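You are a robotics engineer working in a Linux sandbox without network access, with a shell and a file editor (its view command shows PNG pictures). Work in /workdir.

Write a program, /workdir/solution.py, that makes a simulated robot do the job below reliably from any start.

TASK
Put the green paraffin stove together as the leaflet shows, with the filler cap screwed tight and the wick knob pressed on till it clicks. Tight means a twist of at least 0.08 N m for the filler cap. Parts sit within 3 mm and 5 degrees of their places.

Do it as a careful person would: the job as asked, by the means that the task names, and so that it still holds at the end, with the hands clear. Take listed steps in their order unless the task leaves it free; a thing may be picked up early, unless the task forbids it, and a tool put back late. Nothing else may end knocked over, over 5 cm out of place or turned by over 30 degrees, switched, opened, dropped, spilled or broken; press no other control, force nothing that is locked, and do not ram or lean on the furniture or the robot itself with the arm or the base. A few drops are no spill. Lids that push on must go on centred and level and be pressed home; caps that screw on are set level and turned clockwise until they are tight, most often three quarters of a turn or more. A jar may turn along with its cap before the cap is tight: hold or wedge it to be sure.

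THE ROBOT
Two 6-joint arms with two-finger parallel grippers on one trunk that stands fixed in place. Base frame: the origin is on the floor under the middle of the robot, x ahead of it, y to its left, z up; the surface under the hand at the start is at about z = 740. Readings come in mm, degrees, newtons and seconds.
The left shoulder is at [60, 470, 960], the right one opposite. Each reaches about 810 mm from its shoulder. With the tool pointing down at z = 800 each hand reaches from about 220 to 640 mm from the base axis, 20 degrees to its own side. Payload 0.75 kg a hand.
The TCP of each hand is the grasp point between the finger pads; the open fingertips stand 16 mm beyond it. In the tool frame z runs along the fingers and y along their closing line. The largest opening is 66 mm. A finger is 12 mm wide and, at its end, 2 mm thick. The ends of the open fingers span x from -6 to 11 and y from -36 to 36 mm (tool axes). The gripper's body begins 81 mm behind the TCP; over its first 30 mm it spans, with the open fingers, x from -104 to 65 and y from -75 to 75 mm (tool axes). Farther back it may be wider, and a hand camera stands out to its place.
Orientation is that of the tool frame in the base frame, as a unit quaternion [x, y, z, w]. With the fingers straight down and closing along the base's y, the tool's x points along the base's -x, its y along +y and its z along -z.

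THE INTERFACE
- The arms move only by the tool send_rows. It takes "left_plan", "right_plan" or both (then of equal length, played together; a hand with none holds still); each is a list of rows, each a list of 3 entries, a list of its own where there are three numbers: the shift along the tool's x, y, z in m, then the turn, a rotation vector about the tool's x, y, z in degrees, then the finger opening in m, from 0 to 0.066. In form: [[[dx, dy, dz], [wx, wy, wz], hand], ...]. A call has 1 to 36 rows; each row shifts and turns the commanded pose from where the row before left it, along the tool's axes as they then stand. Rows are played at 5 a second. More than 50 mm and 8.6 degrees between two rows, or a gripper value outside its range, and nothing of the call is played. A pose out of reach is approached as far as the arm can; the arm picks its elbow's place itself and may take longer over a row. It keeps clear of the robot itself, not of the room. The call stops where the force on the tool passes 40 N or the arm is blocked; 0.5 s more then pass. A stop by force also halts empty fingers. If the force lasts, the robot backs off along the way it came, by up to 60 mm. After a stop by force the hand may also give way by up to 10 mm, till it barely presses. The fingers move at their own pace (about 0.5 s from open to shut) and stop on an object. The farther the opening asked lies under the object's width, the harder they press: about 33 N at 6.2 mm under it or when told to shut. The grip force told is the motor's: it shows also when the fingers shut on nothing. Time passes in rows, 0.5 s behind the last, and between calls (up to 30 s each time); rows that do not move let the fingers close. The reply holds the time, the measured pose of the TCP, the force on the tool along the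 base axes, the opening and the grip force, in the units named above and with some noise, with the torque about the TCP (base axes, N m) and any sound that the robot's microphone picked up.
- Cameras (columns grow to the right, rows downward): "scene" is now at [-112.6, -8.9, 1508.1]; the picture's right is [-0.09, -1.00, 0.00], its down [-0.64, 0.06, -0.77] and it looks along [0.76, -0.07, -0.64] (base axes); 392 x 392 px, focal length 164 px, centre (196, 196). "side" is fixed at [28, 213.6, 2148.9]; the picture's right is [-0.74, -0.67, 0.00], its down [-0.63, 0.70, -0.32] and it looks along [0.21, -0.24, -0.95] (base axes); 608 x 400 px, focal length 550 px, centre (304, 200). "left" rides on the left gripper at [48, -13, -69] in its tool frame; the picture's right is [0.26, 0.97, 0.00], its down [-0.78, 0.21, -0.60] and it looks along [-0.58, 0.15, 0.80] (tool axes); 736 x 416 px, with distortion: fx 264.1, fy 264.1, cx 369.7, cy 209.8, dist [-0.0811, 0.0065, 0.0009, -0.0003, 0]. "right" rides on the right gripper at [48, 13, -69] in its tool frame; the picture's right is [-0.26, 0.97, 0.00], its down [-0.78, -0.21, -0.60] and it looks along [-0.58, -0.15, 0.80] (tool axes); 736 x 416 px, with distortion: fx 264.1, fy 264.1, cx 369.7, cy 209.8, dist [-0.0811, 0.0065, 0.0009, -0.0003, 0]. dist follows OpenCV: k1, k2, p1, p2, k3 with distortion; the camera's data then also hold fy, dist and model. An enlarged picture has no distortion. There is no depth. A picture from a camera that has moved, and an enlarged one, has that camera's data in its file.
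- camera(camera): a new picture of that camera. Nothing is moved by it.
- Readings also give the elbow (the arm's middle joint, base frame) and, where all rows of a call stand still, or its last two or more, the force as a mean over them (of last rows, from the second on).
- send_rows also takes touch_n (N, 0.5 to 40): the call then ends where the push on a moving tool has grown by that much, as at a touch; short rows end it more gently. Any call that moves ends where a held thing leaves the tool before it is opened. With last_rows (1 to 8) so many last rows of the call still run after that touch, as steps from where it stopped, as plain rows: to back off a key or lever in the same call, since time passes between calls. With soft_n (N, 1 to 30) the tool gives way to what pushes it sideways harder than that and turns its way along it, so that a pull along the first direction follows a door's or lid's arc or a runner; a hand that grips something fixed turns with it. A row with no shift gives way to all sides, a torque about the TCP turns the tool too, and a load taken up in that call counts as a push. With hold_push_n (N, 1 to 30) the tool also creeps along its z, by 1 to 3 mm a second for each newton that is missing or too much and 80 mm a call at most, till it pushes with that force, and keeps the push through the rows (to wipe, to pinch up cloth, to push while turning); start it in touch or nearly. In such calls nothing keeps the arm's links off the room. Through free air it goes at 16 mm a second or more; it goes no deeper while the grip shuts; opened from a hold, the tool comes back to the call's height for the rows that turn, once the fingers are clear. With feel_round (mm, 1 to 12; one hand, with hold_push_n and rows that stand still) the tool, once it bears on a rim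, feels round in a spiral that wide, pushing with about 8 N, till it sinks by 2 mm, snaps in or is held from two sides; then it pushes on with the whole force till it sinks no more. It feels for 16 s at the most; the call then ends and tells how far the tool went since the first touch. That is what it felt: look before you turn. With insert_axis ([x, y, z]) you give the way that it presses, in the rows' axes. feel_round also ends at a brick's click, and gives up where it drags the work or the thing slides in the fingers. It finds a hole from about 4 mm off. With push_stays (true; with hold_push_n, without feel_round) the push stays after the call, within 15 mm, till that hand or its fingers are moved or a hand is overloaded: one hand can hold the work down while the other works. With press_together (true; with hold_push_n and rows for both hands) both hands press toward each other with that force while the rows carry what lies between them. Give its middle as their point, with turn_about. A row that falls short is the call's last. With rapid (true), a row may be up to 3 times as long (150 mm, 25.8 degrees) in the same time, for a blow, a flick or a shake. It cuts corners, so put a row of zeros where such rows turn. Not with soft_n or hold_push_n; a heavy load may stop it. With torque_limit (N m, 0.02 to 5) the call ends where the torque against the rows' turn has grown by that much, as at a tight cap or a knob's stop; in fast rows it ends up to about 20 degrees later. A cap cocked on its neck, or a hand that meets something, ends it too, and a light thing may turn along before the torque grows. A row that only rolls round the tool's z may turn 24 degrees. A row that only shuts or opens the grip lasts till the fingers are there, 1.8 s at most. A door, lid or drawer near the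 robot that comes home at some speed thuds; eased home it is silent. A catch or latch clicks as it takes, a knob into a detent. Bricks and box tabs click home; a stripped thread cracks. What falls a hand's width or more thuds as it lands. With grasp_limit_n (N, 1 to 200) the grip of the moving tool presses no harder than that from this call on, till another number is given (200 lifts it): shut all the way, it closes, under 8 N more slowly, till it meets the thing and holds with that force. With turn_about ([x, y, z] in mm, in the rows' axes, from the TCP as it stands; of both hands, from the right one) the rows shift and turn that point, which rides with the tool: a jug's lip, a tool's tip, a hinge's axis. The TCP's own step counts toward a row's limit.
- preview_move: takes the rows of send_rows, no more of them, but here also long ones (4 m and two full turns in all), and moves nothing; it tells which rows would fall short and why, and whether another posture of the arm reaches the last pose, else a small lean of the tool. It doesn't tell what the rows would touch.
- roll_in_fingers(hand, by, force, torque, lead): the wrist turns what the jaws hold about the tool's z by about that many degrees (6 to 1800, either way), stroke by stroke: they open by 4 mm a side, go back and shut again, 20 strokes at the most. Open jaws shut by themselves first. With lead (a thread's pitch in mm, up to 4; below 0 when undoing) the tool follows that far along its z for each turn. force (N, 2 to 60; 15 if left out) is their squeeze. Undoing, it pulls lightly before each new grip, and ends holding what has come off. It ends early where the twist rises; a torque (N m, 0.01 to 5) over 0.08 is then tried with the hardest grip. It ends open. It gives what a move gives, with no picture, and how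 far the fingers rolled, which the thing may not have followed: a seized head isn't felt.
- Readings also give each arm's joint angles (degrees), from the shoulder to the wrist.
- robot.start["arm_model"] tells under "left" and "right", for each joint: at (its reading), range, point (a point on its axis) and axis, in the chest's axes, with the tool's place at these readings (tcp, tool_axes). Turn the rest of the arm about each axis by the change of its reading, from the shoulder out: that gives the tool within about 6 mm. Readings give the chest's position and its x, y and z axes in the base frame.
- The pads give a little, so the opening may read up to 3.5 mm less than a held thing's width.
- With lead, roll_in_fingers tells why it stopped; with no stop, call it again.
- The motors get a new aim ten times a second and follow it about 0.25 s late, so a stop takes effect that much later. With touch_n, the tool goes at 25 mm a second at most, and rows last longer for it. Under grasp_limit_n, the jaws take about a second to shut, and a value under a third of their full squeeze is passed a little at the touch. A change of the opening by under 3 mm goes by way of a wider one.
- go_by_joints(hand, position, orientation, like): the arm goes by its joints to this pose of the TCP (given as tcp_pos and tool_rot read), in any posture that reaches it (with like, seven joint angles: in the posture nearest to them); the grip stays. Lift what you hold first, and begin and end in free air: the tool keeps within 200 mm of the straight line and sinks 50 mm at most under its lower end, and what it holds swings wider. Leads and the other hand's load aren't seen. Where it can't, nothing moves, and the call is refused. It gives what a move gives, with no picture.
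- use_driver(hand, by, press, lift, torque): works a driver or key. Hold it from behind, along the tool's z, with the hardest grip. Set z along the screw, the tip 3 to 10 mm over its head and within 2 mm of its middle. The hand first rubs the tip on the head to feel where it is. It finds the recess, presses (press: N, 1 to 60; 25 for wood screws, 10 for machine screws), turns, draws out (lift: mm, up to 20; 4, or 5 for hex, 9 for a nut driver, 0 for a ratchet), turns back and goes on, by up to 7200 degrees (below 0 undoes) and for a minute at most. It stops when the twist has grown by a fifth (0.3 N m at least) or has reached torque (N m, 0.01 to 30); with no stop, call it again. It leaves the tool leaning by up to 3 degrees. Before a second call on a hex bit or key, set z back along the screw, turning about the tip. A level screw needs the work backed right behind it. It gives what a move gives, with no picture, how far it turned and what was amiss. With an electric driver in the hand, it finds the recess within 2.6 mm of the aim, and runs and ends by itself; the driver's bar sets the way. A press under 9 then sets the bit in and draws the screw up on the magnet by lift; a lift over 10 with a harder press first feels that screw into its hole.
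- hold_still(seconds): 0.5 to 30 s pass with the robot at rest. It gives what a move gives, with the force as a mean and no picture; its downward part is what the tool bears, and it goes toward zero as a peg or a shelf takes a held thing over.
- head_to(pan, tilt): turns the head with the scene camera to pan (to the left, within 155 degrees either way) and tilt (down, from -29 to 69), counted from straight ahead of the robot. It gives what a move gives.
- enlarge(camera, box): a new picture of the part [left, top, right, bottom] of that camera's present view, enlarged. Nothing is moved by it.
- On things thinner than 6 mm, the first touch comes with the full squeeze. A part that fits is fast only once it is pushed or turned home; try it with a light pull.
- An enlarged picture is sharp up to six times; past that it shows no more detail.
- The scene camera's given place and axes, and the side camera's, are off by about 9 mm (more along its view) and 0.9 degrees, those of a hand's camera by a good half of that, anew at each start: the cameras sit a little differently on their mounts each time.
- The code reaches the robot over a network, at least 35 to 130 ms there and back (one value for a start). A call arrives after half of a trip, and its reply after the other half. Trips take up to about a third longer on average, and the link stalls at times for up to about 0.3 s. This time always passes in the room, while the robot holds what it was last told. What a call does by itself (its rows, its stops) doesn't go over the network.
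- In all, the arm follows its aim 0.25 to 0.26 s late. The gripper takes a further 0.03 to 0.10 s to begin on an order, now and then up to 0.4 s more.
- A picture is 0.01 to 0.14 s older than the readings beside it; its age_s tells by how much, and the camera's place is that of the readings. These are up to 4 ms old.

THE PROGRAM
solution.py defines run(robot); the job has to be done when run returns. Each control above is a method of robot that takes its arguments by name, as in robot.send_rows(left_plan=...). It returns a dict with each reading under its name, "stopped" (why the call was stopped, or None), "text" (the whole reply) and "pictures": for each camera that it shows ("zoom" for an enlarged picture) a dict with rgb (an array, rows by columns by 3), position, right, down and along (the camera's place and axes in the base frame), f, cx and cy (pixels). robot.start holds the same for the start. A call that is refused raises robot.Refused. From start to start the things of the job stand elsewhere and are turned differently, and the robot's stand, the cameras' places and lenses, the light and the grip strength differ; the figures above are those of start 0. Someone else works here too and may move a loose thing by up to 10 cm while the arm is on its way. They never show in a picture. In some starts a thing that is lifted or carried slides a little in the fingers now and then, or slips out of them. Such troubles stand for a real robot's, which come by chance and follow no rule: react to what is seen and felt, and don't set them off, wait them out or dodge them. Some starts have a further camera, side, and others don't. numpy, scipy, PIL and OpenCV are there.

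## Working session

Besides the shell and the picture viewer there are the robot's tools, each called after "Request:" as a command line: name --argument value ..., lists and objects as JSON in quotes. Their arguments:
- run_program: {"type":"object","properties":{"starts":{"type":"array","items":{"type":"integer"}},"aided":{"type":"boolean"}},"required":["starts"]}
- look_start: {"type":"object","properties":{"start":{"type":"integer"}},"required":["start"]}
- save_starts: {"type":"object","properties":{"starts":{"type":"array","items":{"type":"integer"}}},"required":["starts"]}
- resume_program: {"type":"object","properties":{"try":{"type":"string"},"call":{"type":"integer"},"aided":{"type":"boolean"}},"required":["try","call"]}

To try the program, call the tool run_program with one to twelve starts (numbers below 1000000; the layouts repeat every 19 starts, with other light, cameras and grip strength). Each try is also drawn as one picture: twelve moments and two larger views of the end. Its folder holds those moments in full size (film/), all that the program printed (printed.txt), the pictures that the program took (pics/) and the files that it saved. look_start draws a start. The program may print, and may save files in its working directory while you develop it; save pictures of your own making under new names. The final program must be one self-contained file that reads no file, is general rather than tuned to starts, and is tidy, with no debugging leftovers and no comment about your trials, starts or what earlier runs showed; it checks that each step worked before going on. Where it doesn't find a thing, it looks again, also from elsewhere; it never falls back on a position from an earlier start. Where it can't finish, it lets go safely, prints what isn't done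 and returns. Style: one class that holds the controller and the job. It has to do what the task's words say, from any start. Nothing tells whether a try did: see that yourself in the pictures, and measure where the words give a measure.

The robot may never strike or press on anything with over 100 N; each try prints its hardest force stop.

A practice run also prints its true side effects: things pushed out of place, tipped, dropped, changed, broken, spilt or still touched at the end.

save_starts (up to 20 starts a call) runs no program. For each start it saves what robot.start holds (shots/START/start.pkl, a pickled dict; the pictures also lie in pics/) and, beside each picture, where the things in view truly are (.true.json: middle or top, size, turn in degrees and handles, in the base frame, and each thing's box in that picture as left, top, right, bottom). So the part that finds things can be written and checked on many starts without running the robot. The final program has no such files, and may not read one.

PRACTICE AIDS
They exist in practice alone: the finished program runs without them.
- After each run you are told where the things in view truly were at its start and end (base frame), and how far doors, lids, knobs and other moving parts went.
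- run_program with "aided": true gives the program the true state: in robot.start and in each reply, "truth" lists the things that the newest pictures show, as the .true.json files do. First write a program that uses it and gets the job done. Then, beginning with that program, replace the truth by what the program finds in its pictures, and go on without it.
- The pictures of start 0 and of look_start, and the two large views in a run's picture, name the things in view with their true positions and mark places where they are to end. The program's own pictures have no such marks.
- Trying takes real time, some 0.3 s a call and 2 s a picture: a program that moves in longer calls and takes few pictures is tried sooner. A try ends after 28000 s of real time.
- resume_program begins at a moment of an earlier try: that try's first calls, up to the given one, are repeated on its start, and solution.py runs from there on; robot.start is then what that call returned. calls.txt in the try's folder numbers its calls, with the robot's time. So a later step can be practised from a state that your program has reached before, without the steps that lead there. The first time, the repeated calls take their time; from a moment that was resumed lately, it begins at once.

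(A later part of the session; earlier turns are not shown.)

```bash
cd /workdir && cp -r src tmp/src_029 && cat src/*.py > solution.py && python3 -c "import ast;ast.parse(open('solution.py').read())" && wc solution.py && awk 'length>120' solution.py | wc -l && grep -nE "open\(|pickle|dbg|truth" solution.py; cat solution.py | head -700
```

```text
 1666 11001 88157 solution.py
0
"""Assembles the paraffin wick stove in the order of its leaflet.

Lengths are in mm and angles in degrees; poses are 4 x 4 matrices in the base frame.
The arms first calibrate themselves on the tank.  Each part is then found with a hand
camera, measured again in the fingers, lowered onto its seat and looked at once more.
"""
from itertools import product
from types import SimpleNamespace as Record

import cv2
import numpy as np

UP = np.array([0.0, 0.0, 1.0])


def turn(axis, angle):
    """Rotation about the x, y or z axis (0, 1, 2)."""
    c, s = np.cos(np.radians(angle)), np.sin(np.radians(angle))
    i, j = (axis + 1) % 3, (axis + 2) % 3
    R = np.eye(3)
    R[i, i], R[j, j], R[j, i], R[i, j] = c, c, s, -s
    return R


def from_rotvec(w):
    return cv2.Rodrigues(np.radians(np.array(w, float)))[0]


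def to_rotvec(R):
    w = np.array([R[2, 1] - R[1, 2], R[0, 2] - R[2, 0], R[1, 0] - R[0, 1]]) / 2
    sine = np.linalg.norm(w)
    return np.degrees(w * np.arctan2(sine, (np.trace(R) - 1) / 2) / max(sine, 1e-12))


def from_quaternion(q):
    v, w = np.array(q[:3], float), q[3]
    return from_rotvec(unit(v) * 2 * np.degrees(np.arctan2(np.linalg.norm(v), w)))


def unit(v):
    return v / np.maximum(np.linalg.norm(v, axis=-1, keepdims=True), 1e-12)


def angle_between(a, b):
    return np.degrees(np.arctan2(np.linalg.norm(np.cross(a, b)), np.dot(a, b)))


def swing(a, b):
    """The smallest rotation that takes direction a to direction b."""
    return from_rotvec(unit(np.cross(a, b)) * angle_between(a, b))


def pose(R=None, p=(0, 0, 0)):
    T = np.eye(4)
    T[:3, 3] = p
    if R is not None:
        T[:3, :3] = R
    return T


def inverse(T):
    return pose(T[:3, :3].T, -T[:3, :3].T @ T[:3, 3])


def apply(T, points):
    return np.asarray(points, float) @ T[:3, :3].T + T[:3, 3]


def nudge(d):
    """Pose from a shift and a rotation vector."""
    return pose(from_rotvec(d[3:]), d[:3])


def difference(A, B):
    """The nudge that takes A to B, in A's axes."""
    D = inverse(A) @ B
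    return np.r_[D[:3, 3], to_rotvec(D[:3, :3])]


def lifted(T, height):
    return pose(p=UP * height) @ T


def tilt(T):
    return angle_between(T[:3, 2], UP)


def tipped(heading, angle, point, along):
    """Pose of a part tipped towards a heading, with a point this far along its axis."""
    return pose(turn(2, heading) @ turn(1, angle), point) @ pose(p=-UP * along)


def ring(count, phase=0.0):
    a = np.radians(phase) + np.arange(count) * 2 * np.pi / count
    return np.c_[np.cos(a), np.sin(a), np.zeros(count)]


def tube(radius, low, high, bore=0.0, at=(0.0, 0.0), edges="ts"):
    """An upright cylinder; edges names those to look for: top, inner top, bottom, sides."""
    return Record(radius=radius, low=low, high=high, bore=bore, at=np.r_[at, 0.0], edges=edges)


# The arm: link lengths, usable joint ranges, and the joints' stiffness in N m per degree.
SHOULDER, UPPER_ARM, FOREARM, WRIST = (60.0, 470.0, 960.0), (59.55, 0.0, 300.0), 300.0, 200.0
TOOL_AXES = np.array([[0.0, 0, 1], [0, 1, 0], [-1, 0, 0]])
TOOL_DOWN = np.diag([-1.0, 1, -1])
JOINT_LOW = np.array([-60.0, -70, 24, -110, 16, -168])
JOINT_HIGH = np.array([110.0, 66, 150, 110, 112, 168])
JOINT_STIFFNESS = np.radians([43.0, 265, 227, 10, 37, 10.4])
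GREATEST_LAG = np.array([9.0, 9, 9, 20, 15, 20])
PARKED = np.array([5.0, -25, 105, 0, 95, 5])
EASY_ELBOW = 48.0
LEDGE, LEDGE_ROOM = (165.0, 800.0), 28.0
FULL_OPENING, NARROW_GAP = 66.0, 7.0
TRAVEL_ROOM, RELAY_COST, LYING = 26.0, 18.0, 55.0

# The tank, from the middle of its foot; x points from the filler neck to the far socket.
NECK, SPINDLE = (-81.6, 1.3), (41.5, -71.9)
SOCKET_CIRCLE = 72.0
SOCKETS = [tuple(SOCKET_CIRCLE * e[:2]) for e in ring(3)]
TANK = [tube(104.0, 0, 54, edges="t"), tube(96.0, 54, 60, edges=""),
        tube(52.0, 60, 66, edges="t"), tube(45.0, 66, 74, edges="t"),
        tube(25.5, 74, 81, 22.5, edges="ti"),
        tube(11.5, 60, 74, 9.1, NECK, "ti"),
        tube(8.1, 60, 66, 0, SPINDLE, "t"), tube(3.0, 66, 80, 0, SPINDLE, "")]
TANK += [tube(10.5, 60, 88, 7.3, at, "ti") for at in SOCKETS]
BOARD, BOARD_THICKNESS, DECK = np.array([[-150.0, 190.0], [-360.0, 360.0]]), 12.0, 60.0
SEARCHED = np.array([215.0, 440.0])
FIELDS = [(-40, -315, 80)] + [(x, y, 25) for y in (-285, -95, 95, 285) for x in (-65, 105)]


class Trouble(Exception):
    """A step that can't be done or didn't work."""


def solid(tubes, pivot, lines=()):
    return Record(tubes=tubes, pivot=UP * pivot, lines=[np.array(line, float) for line in lines])


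TANK_SHAPE = solid(TANK, 70)
FINS = [turn(2, angle) for angle in (60, 180, 300)]

# The kinds of parts, from the middle of their undersides.  rim: radius and height of the circle
# to find them by.  holds: where the fingertips go.  width: what lies between the fingers.
# seat: height in the tank's frame.  entry: height over the seat where the part meets its guide.
CAP = Record(name="filler cap", shape=solid([tube(14.9, 0, 15, edges="tsb")], 10), rim=(14.9, 15),
             holds=[(-2.7, 0, 7)], width=29.6, gap=16, seat=69.5, entry=4.5, lean=45)
KNOB = Record(name="wick knob", rim=(11.8, 19), holds=[(0, 0, 10)], width=23.6, gap=16,
              shape=solid([tube(11.8, 0, 19, edges="tsb"), tube(3.3, 0, 14, edges="b")], 12),
              seat=66.4, entry=14.6, lean=45)
NARROW = Record(name="narrow sleeve", shape=solid([tube(21.05, 0, 78, 18.7, edges="tisb")], 60),
                rim=(21.05, 78), holds=[(0, 0, 66)], width=42, gap=16, seat=74, entry=7, lean=45)
WIDE = Record(name="wide sleeve", shape=solid([tube(29.8, 0, 74, 27.7, edges="tisb")], 60),
              rim=(29.8, 74), holds=[(0, 0, 63)], width=59.6, gap=6.4, seat=74, entry=7, lean=45)
SPREADER = Record(name="flame spreader", rim=(24.5, 11), holds=[(0, 0, 18)], width=14.1, gap=16,
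                  shape=solid([tube(17, 0, 8, edges=""), tube(24.5, 8, 11, edges="t"),
                               tube(7.05, 11, 23), tube(4.9, 23, 25, edges="t")], 15),
                  seat=144, entry=8, lean=45)
SHIELD = Record(name="heat shield", shape=solid([tube(48.2, 0, 78, 46.5, edges="tisb")], 65),
                rim=(48.2, 78), holds=[(0, 47.2, 69), (0, -47.2, 69)], width=2.2, gap=16,
                seat=66, entry=8, lean=45)
POST = Record(name="post", rim=(6, 100), holds=[(0, 0, 88)], width=12, gap=16, seat=60, entry=28,
              shape=solid([tube(6, 0, 100, edges="tsb"), tube(3.55, 100, 105.5, edges="s"),
                           tube(1.1, 105.5, 113, edges="t")], 88), lean=50)
SUPPORT = Record(name="pot support", rim=(88, 2.6), holds=[(40, 0, 12), (-40, 0, 12)], width=6, gap=16,
                 shape=solid([tube(88, 0, 2.6, 39.2, edges="ti")]
                             + [tube(4.3, 0, 2.6, at=at, edges="t") for at in SOCKETS]
                             + [tube(2.9, 2.6, 22.7, at=r * R[:2, 0], edges="")
                                for R in FINS for r in range(36, 81, 4)], 10,
                             [(R @ [35, y, 23], R @ [80, y, 23]) for R in FINS for y in (-3, 3)]),
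                 seat=160, entry=13, lean=45)
STEPS = [(CAP, NECK), (KNOB, SPINDLE)] + [(kind, (0, 0)) for kind in (NARROW, WIDE, SPREADER, SHIELD)]
STEPS += [(POST, at) for at in SOCKETS] + [(SUPPORT, (0, 0))]
FASTENED = (CAP, KNOB)
MARKINGS = {NARROW.name: ("dots", 60), WIDE.name: ("dots", 56), POST.name: ("steel", 107)}
CAP_HOME, CAP_TWIST, CAP_GRIP, ROLL_FRICTION = 63.3, 0.08, 18.0, 0.045
CHOCKS, HOLDER = solid([tube(120, 0, 20)], 0), solid([tube(19, 0, 22)], 0)

# The hand, in the tool's axes.  A finger is a wedge, given as half spaces (normal, offset)
# from its inner face; PAD is the point of the fingertips that bears on a part.
FINGERTIP, PAD = 16.7, np.array([3.0, 0.0, 14.5])
SLIDES = np.array([pose(p=PAD) @ pose(turn(1, tilt), (x, 0, z)) @ pose(p=-PAD) for tilt in (0, -7, 7)
                   for x, z in ((0, 1.5), (0, 5), (0, 9), (0, -2.5), (3.5, 0), (-3.5, 0), (3.5, 5), (-3.5, 5))])
SHIFTS = np.array([pose(p=shift) for shift in np.r_[2 * ring(6), 4 * ring(10), 6 * ring(12)]])
FINGER_FACES = np.array([[0, 0, 1, 17.2], [0, -1, -0.1, -1.3], [0, 1, 0.43, 9.9], [0, 1, 0, 25.0],
                         [1, 0, 0.2, 12.3], [-1, 0, 0.36, 8.1], [0, 0, -1, 72.0]])


def finger_point(across, outward, back, side=1, opening=0.0):
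    """A point on a finger, this far back from its tip; across and outward run from 0 to 1."""
    x = (1 - across) * (-1.5 - 0.36 * back) + across * (8.37 + 0.2 * back)
    y = (1 - outward) * 0.1 * back + outward * min(2.13 + 0.43 * back, 24)
    return np.array([x, side * (opening / 2 + y), FINGERTIP - back])


def finger_shape(opening):
    """The edges of the fingers that their own camera sees."""
    ends = [((0.15, 0, 0), (0.85, 0, 0)), ((0, 0, 1), (0, 0, 26)), ((1, 1, 1), (1, 1, 26))]
    return solid([], FINGERTIP, [[finger_point(*end, side, opening) for end in line]
                                 for line in ends for side in (-1, 1)])


def block(x, y, z, step=1000.0):
    """Points on the faces of a box."""
    axes = [np.linspace(a, b, int((b - a) / step) + 2) for a, b in (x, y, z)]
    grid = np.stack(np.meshgrid(*axes), -1).reshape(-1, 3)
    return grid[np.any((grid == grid.min(0)) | (grid == grid.max(0)), axis=1)]


FINGER_POINTS = np.array([finger_point(across, outward, back, side) for side in (-1, 1)
                          for back in (0, 5, 10, 16, 23, 31, 40, 50, 62, 75)
                          for across in np.linspace(0, 1, 3 + back // 22) for outward in (0, 1)])
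BODY_POINTS = np.concatenate([block((-22, 22), (-76, 76), (-102, -70), 17),
                              block((22, 63), (-26, 26), (-96, -68), 15),
                              block((-112, -40), (-26, 26), (-135, -90), 19),
                              block((-38, 34), (-32, 32), (-225, -102), 28)])


class StoveAssembler:
    def __init__(self, robot):
        self.robot = robot
        self.reply = robot.start
        self.random = np.random.default_rng(0)
        self.arms = [self.make_arm("left", -1), self.make_arm("right", 1)]
        self.tank, self.board, self.holders = None, None, []
        self.active, self.clicked, self.failed_grasps = None, False, []
        self.parts = [Record(kind=kind, pose=None, last=None, goal=None, in_holder=kind is POST,
                             seated=False, relays=0) for kind, _ in STEPS]

    # ------------------------------------------------------------------ kinematics

    def make_arm(self, name, side):
        start = self.robot.start
        model = start["arm_model"][name]
        tool = pose(np.array(model["tool_axes"]).T, start[name + "_tcp_pos"])
        tool[:3, :3] = from_rotvec(to_rotvec(tool[:3, :3] @ TOOL_DOWN)) @ TOOL_DOWN
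        mount = inverse(tool) @ self.given_pose(start["pictures"][name])
        arm = Record(name=name, side=side, opening=FULL_OPENING, lens=start["pictures"][name],
                     shoulder=np.array(SHOULDER) * [1, -side, 1], given_mount=mount, mount=mount,
                     offsets=np.zeros(6), base=np.eye(4), slack=np.full(6, 0.5), held=None, grip=None, match=0.0)
        arm.command = self.joints(arm)
        return arm

    @staticmethod
    def given_pose(picture):
        u, _, vt = np.linalg.svd(np.array([picture[k] for k in ("right", "down", "along")]).T)
        return pose(u @ vt, picture["position"])

    @staticmethod
    def forward(arm, q):
        """Tool pose of the ideal arm."""
        R = turn(2, arm.side * q[0]) @ turn(1, q[1])
        elbow = arm.shoulder + R @ UPPER_ARM
        R = R @ turn(1, q[2] - 90)
        wrist = elbow + R[:, 0] * FOREARM
        R = R @ turn(0, arm.side * q[3]) @ turn(1, q[4]) @ turn(0, arm.side * q[5])
        return pose(R @ TOOL_AXES, wrist + R[:, 0] * WRIST)

    @staticmethod
    def backward(arm, T):
        """Joint angles of the ideal arm, elbow up; None beyond its reach."""
        w = T[:3, 3] - WRIST * T[:3, 2] - arm.shoulder
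        span, upper = np.linalg.norm(w), np.linalg.norm(UPPER_ARM)
        if not 50 < span < upper + FOREARM:
            return None
        crook = np.arctan2(UPPER_ARM[0], UPPER_ARM[2])
        at_shoulder = np.arccos((upper ** 2 + span ** 2 - FOREARM ** 2) / (2 * upper * span))
        at_elbow = np.arccos((upper ** 2 + FOREARM ** 2 - span ** 2) / (2 * upper * FOREARM))
        q = np.degrees([np.arctan2(w[1], w[0]),
                        np.arctan2(np.hypot(w[0], w[1]), w[2]) - at_shoulder - crook,
                        np.pi - at_elbow + crook])
        M = (turn(2, q[0]) @ turn(1, q[1] + q[2] - 90)).T @ T[:3, :3] @ TOOL_AXES.T
        wrist = np.degrees([np.arctan2(M[1, 0], -M[2, 0]), np.arccos(np.clip(M[0, 0], -1, 1)),
                            np.arctan2(M[0, 1], M[0, 2])])
        return np.r_[q, wrist] * [arm.side, 1, 1, arm.side, 1, arm.side]

    def joints(self, arm):
        """The joint readings, refined by the finer reading of the tool's pose."""
        q = np.delete(np.array(self.reply[arm.name + "_joint angles"], float), 2)
        R = self.forward(arm, q)[:3, :3]
        R = R @ from_rotvec(to_rotvec(R.T @ from_quaternion(self.reply[arm.name + "_tool_rot"])) / 2)
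        fine = self.backward(arm, pose(R, self.reply[arm.name + "_tcp_pos"]))
        return fine if fine is not None and np.abs(fine - q).max() < 2 else q

    def tool(self, arm, q=None):
        """Where the tool truly is at these joint readings."""
        return arm.base @ self.forward(arm, (self.joints(arm) if q is None else q) + arm.offsets)

    def solve(self, arm, T, margin=0.0):
        """Joint readings that truly put the tool at T; None if out of the usable range."""
        q = self.backward(arm, inverse(arm.base) @ T)
        if q is None:
            return None
        q = q - arm.offsets
        return q if np.all(q > JOINT_LOW + margin) and np.all(q < JOINT_HIGH - margin) else None

    # ---------------------------------------------------------------------- motion

    def listen(self, reply):
        self.clicked |= any(sound in str(reply.get("heard")) for sound in ("snap", "click"))
        return reply

    def play(self, arm, commands, rest=1, **options):
        """Sends the arm through these joint commands."""
        poses = [self.forward(arm, q) for q in [arm.command] + list(commands)]
        steps = []
        for A, B in zip(poses, poses[1:]):
            d = difference(A, B).round(7)
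            count = int(max(np.linalg.norm(d[:3]) / 48, np.linalg.norm(d[3:]) / (8.4 if d[:5].any() else 23))) + 1
            steps += [(from_rotvec(d[3:] * k / count).T @ d[:3] / count, d[3:] / count)
                      for k in range(count)]
        steps += [(np.zeros(3), np.zeros(3))] * rest
        rows = [[(shift / 1000).tolist(), w.tolist(), arm.opening / 1000] for shift, w in steps]
        for first in range(0, len(rows), 36):
            self.reply = self.listen(self.robot.send_rows(**{arm.name + "_plan": rows[first:first + 36]}, **options))
            if self.reply["stopped"]:
                reason = self.reply["stopped"]
< truncated lines 320-441 >
... points is not None:
            c = apply(inverse(self.tool(arm) @ arm.mount), points)
            x = np.clip(c[:, :2] / np.maximum(c[:, 2:], 5), -1.6, 1.6)
            r2 = (x ** 2).sum(1, keepdims=True)
            k1, k2 = arm.lens.get("dist", (0, 0))[:2]
            u = x * (1 + k1 * r2 + k2 * r2 ** 2) * arm.lens["f"] + [arm.lens["cx"], arm.lens["cy"]]
            u = np.clip(u, low, high)
            half = high / 2 * np.clip((np.ptp(u, axis=0) / high).max(), 1 / 5, 1)
            middle = np.clip((u.min(0) + u.max(0)) / 2, half, high - half)
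            low, high = middle - half, middle + half
        shot = self.listen(self.robot.enlarge(camera=arm.name, box=[int(round(v)) for v in np.r_[low, high]]))
        view = self.prepare(shot["pictures"]["zoom"])
        view.arm, view.opening = arm, self.reply[arm.name + "_gripper_width"]
        view.q = self.backward(arm, view.pose @ inverse(arm.given_mount))
        if view.q is None:
            view.q = self.joints(arm)
        view.tool = self.tool(arm, view.q)
        view.pose = view.tool @ arm.mount
        return view

    def prepare(self, picture):
        image = cv2.GaussianBlur(np.asarray(picture["rgb"], np.float32), (0, 0), 0.8)
        green = (image[..., 1] - image[..., 0]) / (image.sum(2) + 40)
        return Record(image=image, green=green, f=picture["f"], pose=self.given_pose(picture),
                      centre=np.array([picture["cx"], picture["cy"]]) - 0.5,
                      size=np.array(image.shape[1::-1]), arm=None, clear=None)

    @staticmethod
    def pixels(view, points, T=None):
        """Where points (given in frame T) show in a view."""
        c = apply(inverse(view.pose) if T is None else inverse(view.pose) @ T, points)
        return c[..., :2] / np.maximum(c[..., 2:], 1.0) * view.f + view.centre

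    @staticmethod
    def inside(view, u, margin=3):
        return np.all((u > margin) & (u < view.size - 1 - margin), axis=-1)

    @staticmethod
    def sample(image, u):
        u = np.asarray(u, np.float32)
        flat = u.reshape(-1, u.shape[-2], 2)
        values = cv2.remap(image, flat, None, cv2.INTER_LINEAR, borderMode=cv2.BORDER_REPLICATE)
        return values.reshape(u.shape[:-1] + image.shape[2:])

    # ---------------------------------------------------------- outlines and fitting

    @staticmethod
    def behind_tubes(points, eye, tubes):
        """Which points these tubes hide from the eye (all in the tubes' frame)."""
        hidden = np.zeros(len(points), bool)
        ray = eye - points
        rise = np.where(np.abs(ray[:, 2]) < 1e-6, 1e-6, ray[:, 2])
        flat = np.maximum((ray[:, :2] ** 2).sum(1), 1e-9)
        for t in tubes:
            ends = np.sort([(t.low + 0.05 - points[:, 2]) / rise, (t.high - 0.05 - points[:, 2]) / rise], 0)
            first, last = np.maximum(ends[0], 0), np.minimum(ends[1], 1)
            start = points[:, :2] - t.at[:2]
            nearest = np.clip(-(start * ray[:, :2]).sum(1) / flat, first, last)
            r = [np.linalg.norm(start + s[:, None] * ray[:, :2], axis=1) for s in (nearest, first, last)]
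            hidden |= (first < last) & (r[0] < t.radius - 0.1) & (np.maximum(r[1], r[2]) > t.bore + 0.1)
        return hidden

    @staticmethod
    def behind_fingers(view, points):
        """Which points (base frame) the view's own fingers hide."""
        hidden = np.zeros(len(points), bool)
        if view.arm is None:
            return hidden
        to_tool = inverse(view.tool)
        for side in (-1, 1):
            fold = lambda p: apply(to_tool, p) * [1, side, 1] - [0, view.opening / 2, 0]
            here, there = (fold(p) @ FINGER_FACES[:, :3].T - FINGER_FACES[:, 3]
                           for p in (points, view.pose[:3, 3]))
            cross = here / np.where(np.abs(here - there) < 1e-9, 1e-9, here - there)
            enter = np.where((here > 0) & (there <= 0), cross, 0).max(1)
            leave = np.where((here <= 0) & (there > 0), cross, 1).min(1)
            hidden |= (enter < leave) & ~((here > 0) & (there > 0)).any(1)
        return hidden

    def outline(self, shape, T, view, screens=()):
        """Points and directions, in its own frame, of the edges that a shape at T shows."""
        eye = apply(inverse(T), view.pose[:3, 3])
        points, along = [], []
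        for t in shape.tubes:
            for code, r, z in (("t", t.radius, t.high), ("i", t.bore, t.high), ("b", t.radius, t.low)):
                if code in t.edges:
                    e = ring(int(14 + 7 * np.sqrt(r)))
                    points.append(t.at + r * e + UP * z)
                    along.append(np.cross(UP, e))
            to_eye = (eye - t.at)[:2]
            if "s" in t.edges and np.linalg.norm(to_eye) > 1.2 * t.radius:
                spread = np.degrees(np.arccos(t.radius / np.linalg.norm(to_eye)))
                count = int(3 + (t.high - t.low) / 3.5)
                heights = t.low + (t.high - t.low) * (np.arange(count) + 0.5) / count
                for angle in (-spread, spread):
                    foot = t.at + t.radius * turn(2, angle) @ unit(np.r_[to_eye, 0])
                    points.append(foot + np.outer(heights, UP))
                    along.append(np.tile(UP, (count, 1)))
        for a, b in shape.lines:
            count = int(4 + np.linalg.norm(b - a) / 2.5)
            points.append(a + np.outer((np.arange(count) + 0.5) / count, b - a))
            along.append(np.tile(unit(b - a), (count, 1)))
        points, along = np.concatenate(points), np.concatenate(along)
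        world = apply(T, points)
        seen = self.inside(view, self.pixels(view, world)) & ~self.behind_tubes(points, eye, shape.tubes)
        if shape.tubes:
            seen &= ~self.behind_fingers(view, world)
        for other, S in screens:
            seen &= ~self.behind_tubes(apply(inverse(S), world), apply(inverse(S), view.pose[:3, 3]), other.tubes)
        return points[seen], along[seen]

    def normals(self, view, points, along, T):
        u = self.pixels(view, points, T)
        tangent = unit(self.pixels(view, points + 0.1 * along, T) - u)
        return u, np.c_[tangent[:, 1], -tangent[:, 0]]

    def find_edges(self, view, u, normal, reach):
        """Offsets and strengths of the four clearest edges on each normal."""
        s = np.arange(-int(2 * reach) - 3, int(2 * reach) + 4) / 2
        tangent = np.c_[-normal[:, 1], normal[:, 0]]
        left, middle, right = (self.sample(view.image, (u + o * tangent)[:, None] + s[:, None] * normal[:, None])
                               for o in (-1.5, 0, 1.5))
        mean = (left + middle + right) / 3
        across = np.linalg.norm(mean[:, 4:] - mean[:, :-4], axis=2)
        sideways = np.linalg.norm(right - left, axis=2)[:, 3:-3] / 1.5
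        a, b, c = across[:, :-2], across[:, 1:-1], across[:, 2:]
        strength = np.where((b >= a) & (b > c), np.maximum(b - 1.2 * sideways - 2, 0), 0)
        offset = s[3:-3] + 0.25 * (a - c) / np.minimum(a - 2 * b + c, -1e-6)
        best = np.argsort(-strength, axis=1)[:, :4]
        return np.take_along_axis(offset, best, 1), np.take_along_axis(strength, best, 1)

    def edge_rows(self, shape, T, view, reach, screens):
        """For each point of the outline: how it moves with the pose, the edges within reach of
        it and their clarity, and that reach and the noise in pixels."""
        points, along = self.outline(shape, T, view, screens)
        if len(points) < 8:
            return None
        u, normal = self.normals(view, points, along, T)
        scale = view.f / np.linalg.norm(apply(T, points) - view.pose[:3, 3], axis=1)
        window = np.maximum(reach * scale, 1.8)
        offset, strength = self.find_edges(view, u, normal, window.max())
        J = np.stack([((self.pixels(view, points - shape.pivot, T @ pose(p=shape.pivot) @ nudge(e)) - u)
                       * normal).sum(1) / 0.01 for e in 0.01 * np.eye(6)], 1)
        return J, offset, strength / (strength + 12), window, 0.45 + 0.1 * scale

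    def refine(self, shape, T, views, prior, spread, reaches, screens=()):
        """Pulls a shape's pose onto the edges in some views; spread is the doubt about the prior.
        The support is the share of the outline that ends up on an edge."""
        stiffness, pivot = np.diag(1 / np.square(spread)), pose(p=shape.pivot)
        fit = Record(pose=T, support=0.0, count=0, information=np.zeros((6, 6)))
        for reach in reaches:
            rows = list(filter(None, (self.edge_rows(shape, fit.pose, view, reach, screens) for view in views)))
            if not rows:
                break
            J, offset, clarity, window, noise = map(np.concatenate, zip(*rows))
            strayed, d = difference(prior @ pivot, fit.pose @ pivot), np.zeros(6)
            for share in (0.6, 0.45, 0.3, 0.25, 0.2):
                miss = offset - (J @ d)[:, None]
                weight = clarity / (1 + (miss / np.maximum(share * window, noise)[:, None]) ** 2) ** 2
                pick = weight.argmax(1)[:, None]
                weight, found = (np.take_along_axis(v, pick, 1)[:, 0] for v in (weight, offset))
                weighted = J.T * (weight / (2 * noise) ** 2)
                fit.information = weighted @ J
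                d = np.linalg.solve(fit.information + stiffness, weighted @ found - stiffness @ strayed)
            fit.pose = fit.pose @ pivot @ nudge(d) @ inverse(pivot)
            on_edge = (np.abs(offset - (J @ d)[:, None]) < 1.5 * noise[:, None]) * np.minimum(2.5 * clarity, 1)
            fit.support, fit.count = on_edge.max(1).mean(), len(J)
        return fit

    # ----------------------------------------------------------------- calibration

    def ortho(self, view, image, height, corner, shape, step):
        """A picture laid onto a level plane, and the mask of what it covers."""
        x, y = np.meshgrid(*(corner[k] + step * np.arange(shape[k]) for k in (0, 1)), indexing="ij")
        points = np.dstack([x, y, np.full(x.shape, height)])
        u = self.pixels(view, points)
        return self.sample(image, u), self.inside(view, u), points

    def spot_tank(self, view, floor, around, reach):
        """Rough place of the tank, a green disc with a bare middle, and how well it matches."""
        step, half = 4.0, 31
        size = int(reach / step) + half
        corner = np.array(around[:2]) - step * size
        green, covered, _ = self.ortho(view, view.green, floor + 62, corner, (2 * size + 1,) * 2, step)
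        r = step * np.hypot(*np.mgrid[-half:half + 1, -half:half + 1])
        zones = [(r < 46, -0.4), ((r > 60) & (r < 98), 0.5), ((r > 110) & (r < 122), -0.1)]
        template = sum(weight * zone / zone.sum() for zone, weight in zones).astype(np.float32)
        greenness = (np.clip((green - 0.015) / 0.02, -1, 1) * covered).astype(np.float32)
        score = cv2.matchTemplate(greenness, template, cv2.TM_CCORR)
        peak = np.unravel_index(score.argmax(), score.shape)
        return np.r_[corner + step * (np.array(peak) + half), floor], score.max()

    def find_tank(self):
        """Finds the tank roughly with the head camera, turning the head if need be."""
        floor = 740.0 + BOARD_THICKNESS
        for pan, tilt in ((5, 52), (35, 50), (-30, 50), (0, 35)):
            self.reply = self.robot.head_to(pan=pan, tilt=tilt)
            size = self.robot.start["pictures"]["scene"]["rgb"].shape[0]
            shot = self.robot.enlarge(camera="scene", box=[size // 4] * 2 + [3 * size // 4] * 2)
            place, score = self.spot_tank(self.prepare(shot["pictures"]["zoom"]), floor, (480, 0), 520)
            if score > 0.55:
                self.tank = self.board = pose(p=place)
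                return
        raise Trouble("the tank isn't to be seen")

    @staticmethod
    def aim(arm, target, R, distance):
        """Tool pose of orientation R whose camera sees the target between the fingertips."""
        sight = R @ arm.mount[:3, :3] @ unit(np.array([0.05, -0.27, 1]) * [-arm.side, 1, 1])
        return pose(R, target - distance * sight - R @ arm.mount[:3, 3]), sight

    def calibration_postures(self, arm, count):
        """Postures, as unlike each other as may be, that look at the tank from safely above."""
        target, columns, found = apply(self.tank, [0, 0, 65]), self.ground(), []
        for _ in range(6000):
            heading, lean, roll = self.random.uniform([-180, 0, -180], [180, 50, 180])
            R = turn(2, heading) @ turn(1, lean) @ turn(2, roll) @ TOOL_DOWN
            distance = self.random.uniform(190, 420)
            T, sight = self.aim(arm, target, R, distance)
            q = self.solve(arm, T, 6)
            if q is not None and sight[2] < -0.55 and self.clearance(arm, T, columns) > 35:
                found.append((distance, q))
        if len(found) < count:
            raise Trouble("the %s hand can't get a look at the tank" % arm.name)
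        found = np.array([q for _, q in sorted(found, key=lambda f: f[0])[:max(len(found) // 2, count)]])
        scaled = found * [1.5, 1, 0.7, 1, 0.8, 0.3]
        chosen = [np.abs(found[:, 3:6:2]).sum(1).argmin()]
        while len(chosen) < count:
            chosen.append(np.linalg.norm(scaled[:, None] - scaled[chosen], axis=2).min(1).argmax())
        return sorted(found[chosen], key=lambda q: q[5])

    def sight_tank(self, arm, doubt):
        """Fits the tank in a new picture, however far off the arm's model still is."""
        edge = apply(self.tank, np.r_[ring(12) * (108 + doubt) + UP * 50, ring(12) * 85 + UP * 90])
        view = self.snap(arm, edge)
        place, score = self.spot_tank(view, self.tank[2, 3], self.tank[:3, 3], 90)
        start, fits = pose(self.tank[:3, :3], place), []
        for yaw in sorted(range(-49, 50, 7), key=abs):
            T = start @ pose(turn(2, yaw))
            fits.append(self.refine(TANK_SHAPE, T, [view], T, [20, 20, 20, 6, 6, 6],
                                    (9, 7, 5, 4, 3, 2, 1.5, 1, 0.6, 0.5)))
            if fits[-1].support > 0.75 or score < 0.3:
                break
        return view, max(fits, key=lambda fit: fit.support)

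    def sight_fingers(self, arm):
        """Ties the camera to the fingers, by their edges in its picture."""
        view = self.snap(arm, apply(self.tool(arm), block((-12, 16), (-48, 48), (-15, 20))))
        shape = finger_shape(view.opening)
        fit = self.refine(shape, view.tool, [view], view.tool, [2.5, 2.5, 2, 0.7, 0.7, 2.5],
                          (4, 3, 2, 1.2, 0.7, 0.4, 0.3))
        if fit.support > 0.6:
            self.add_sighting(view, fit, shape)

    def calibrate(self):
        """Finds the joints' true zeros, the cameras' true mounts and the tank's pose."""
        self.sightings, self.rough_tank, self.model = [], self.tank, np.zeros(40)
        for arm in self.arms:
            good = 0
            for q in self.calibration_postures(arm, 11):
                self.travel(arm, q)
                view, fit = self.sight_tank(arm, 45 if good < 3 else 12)
```

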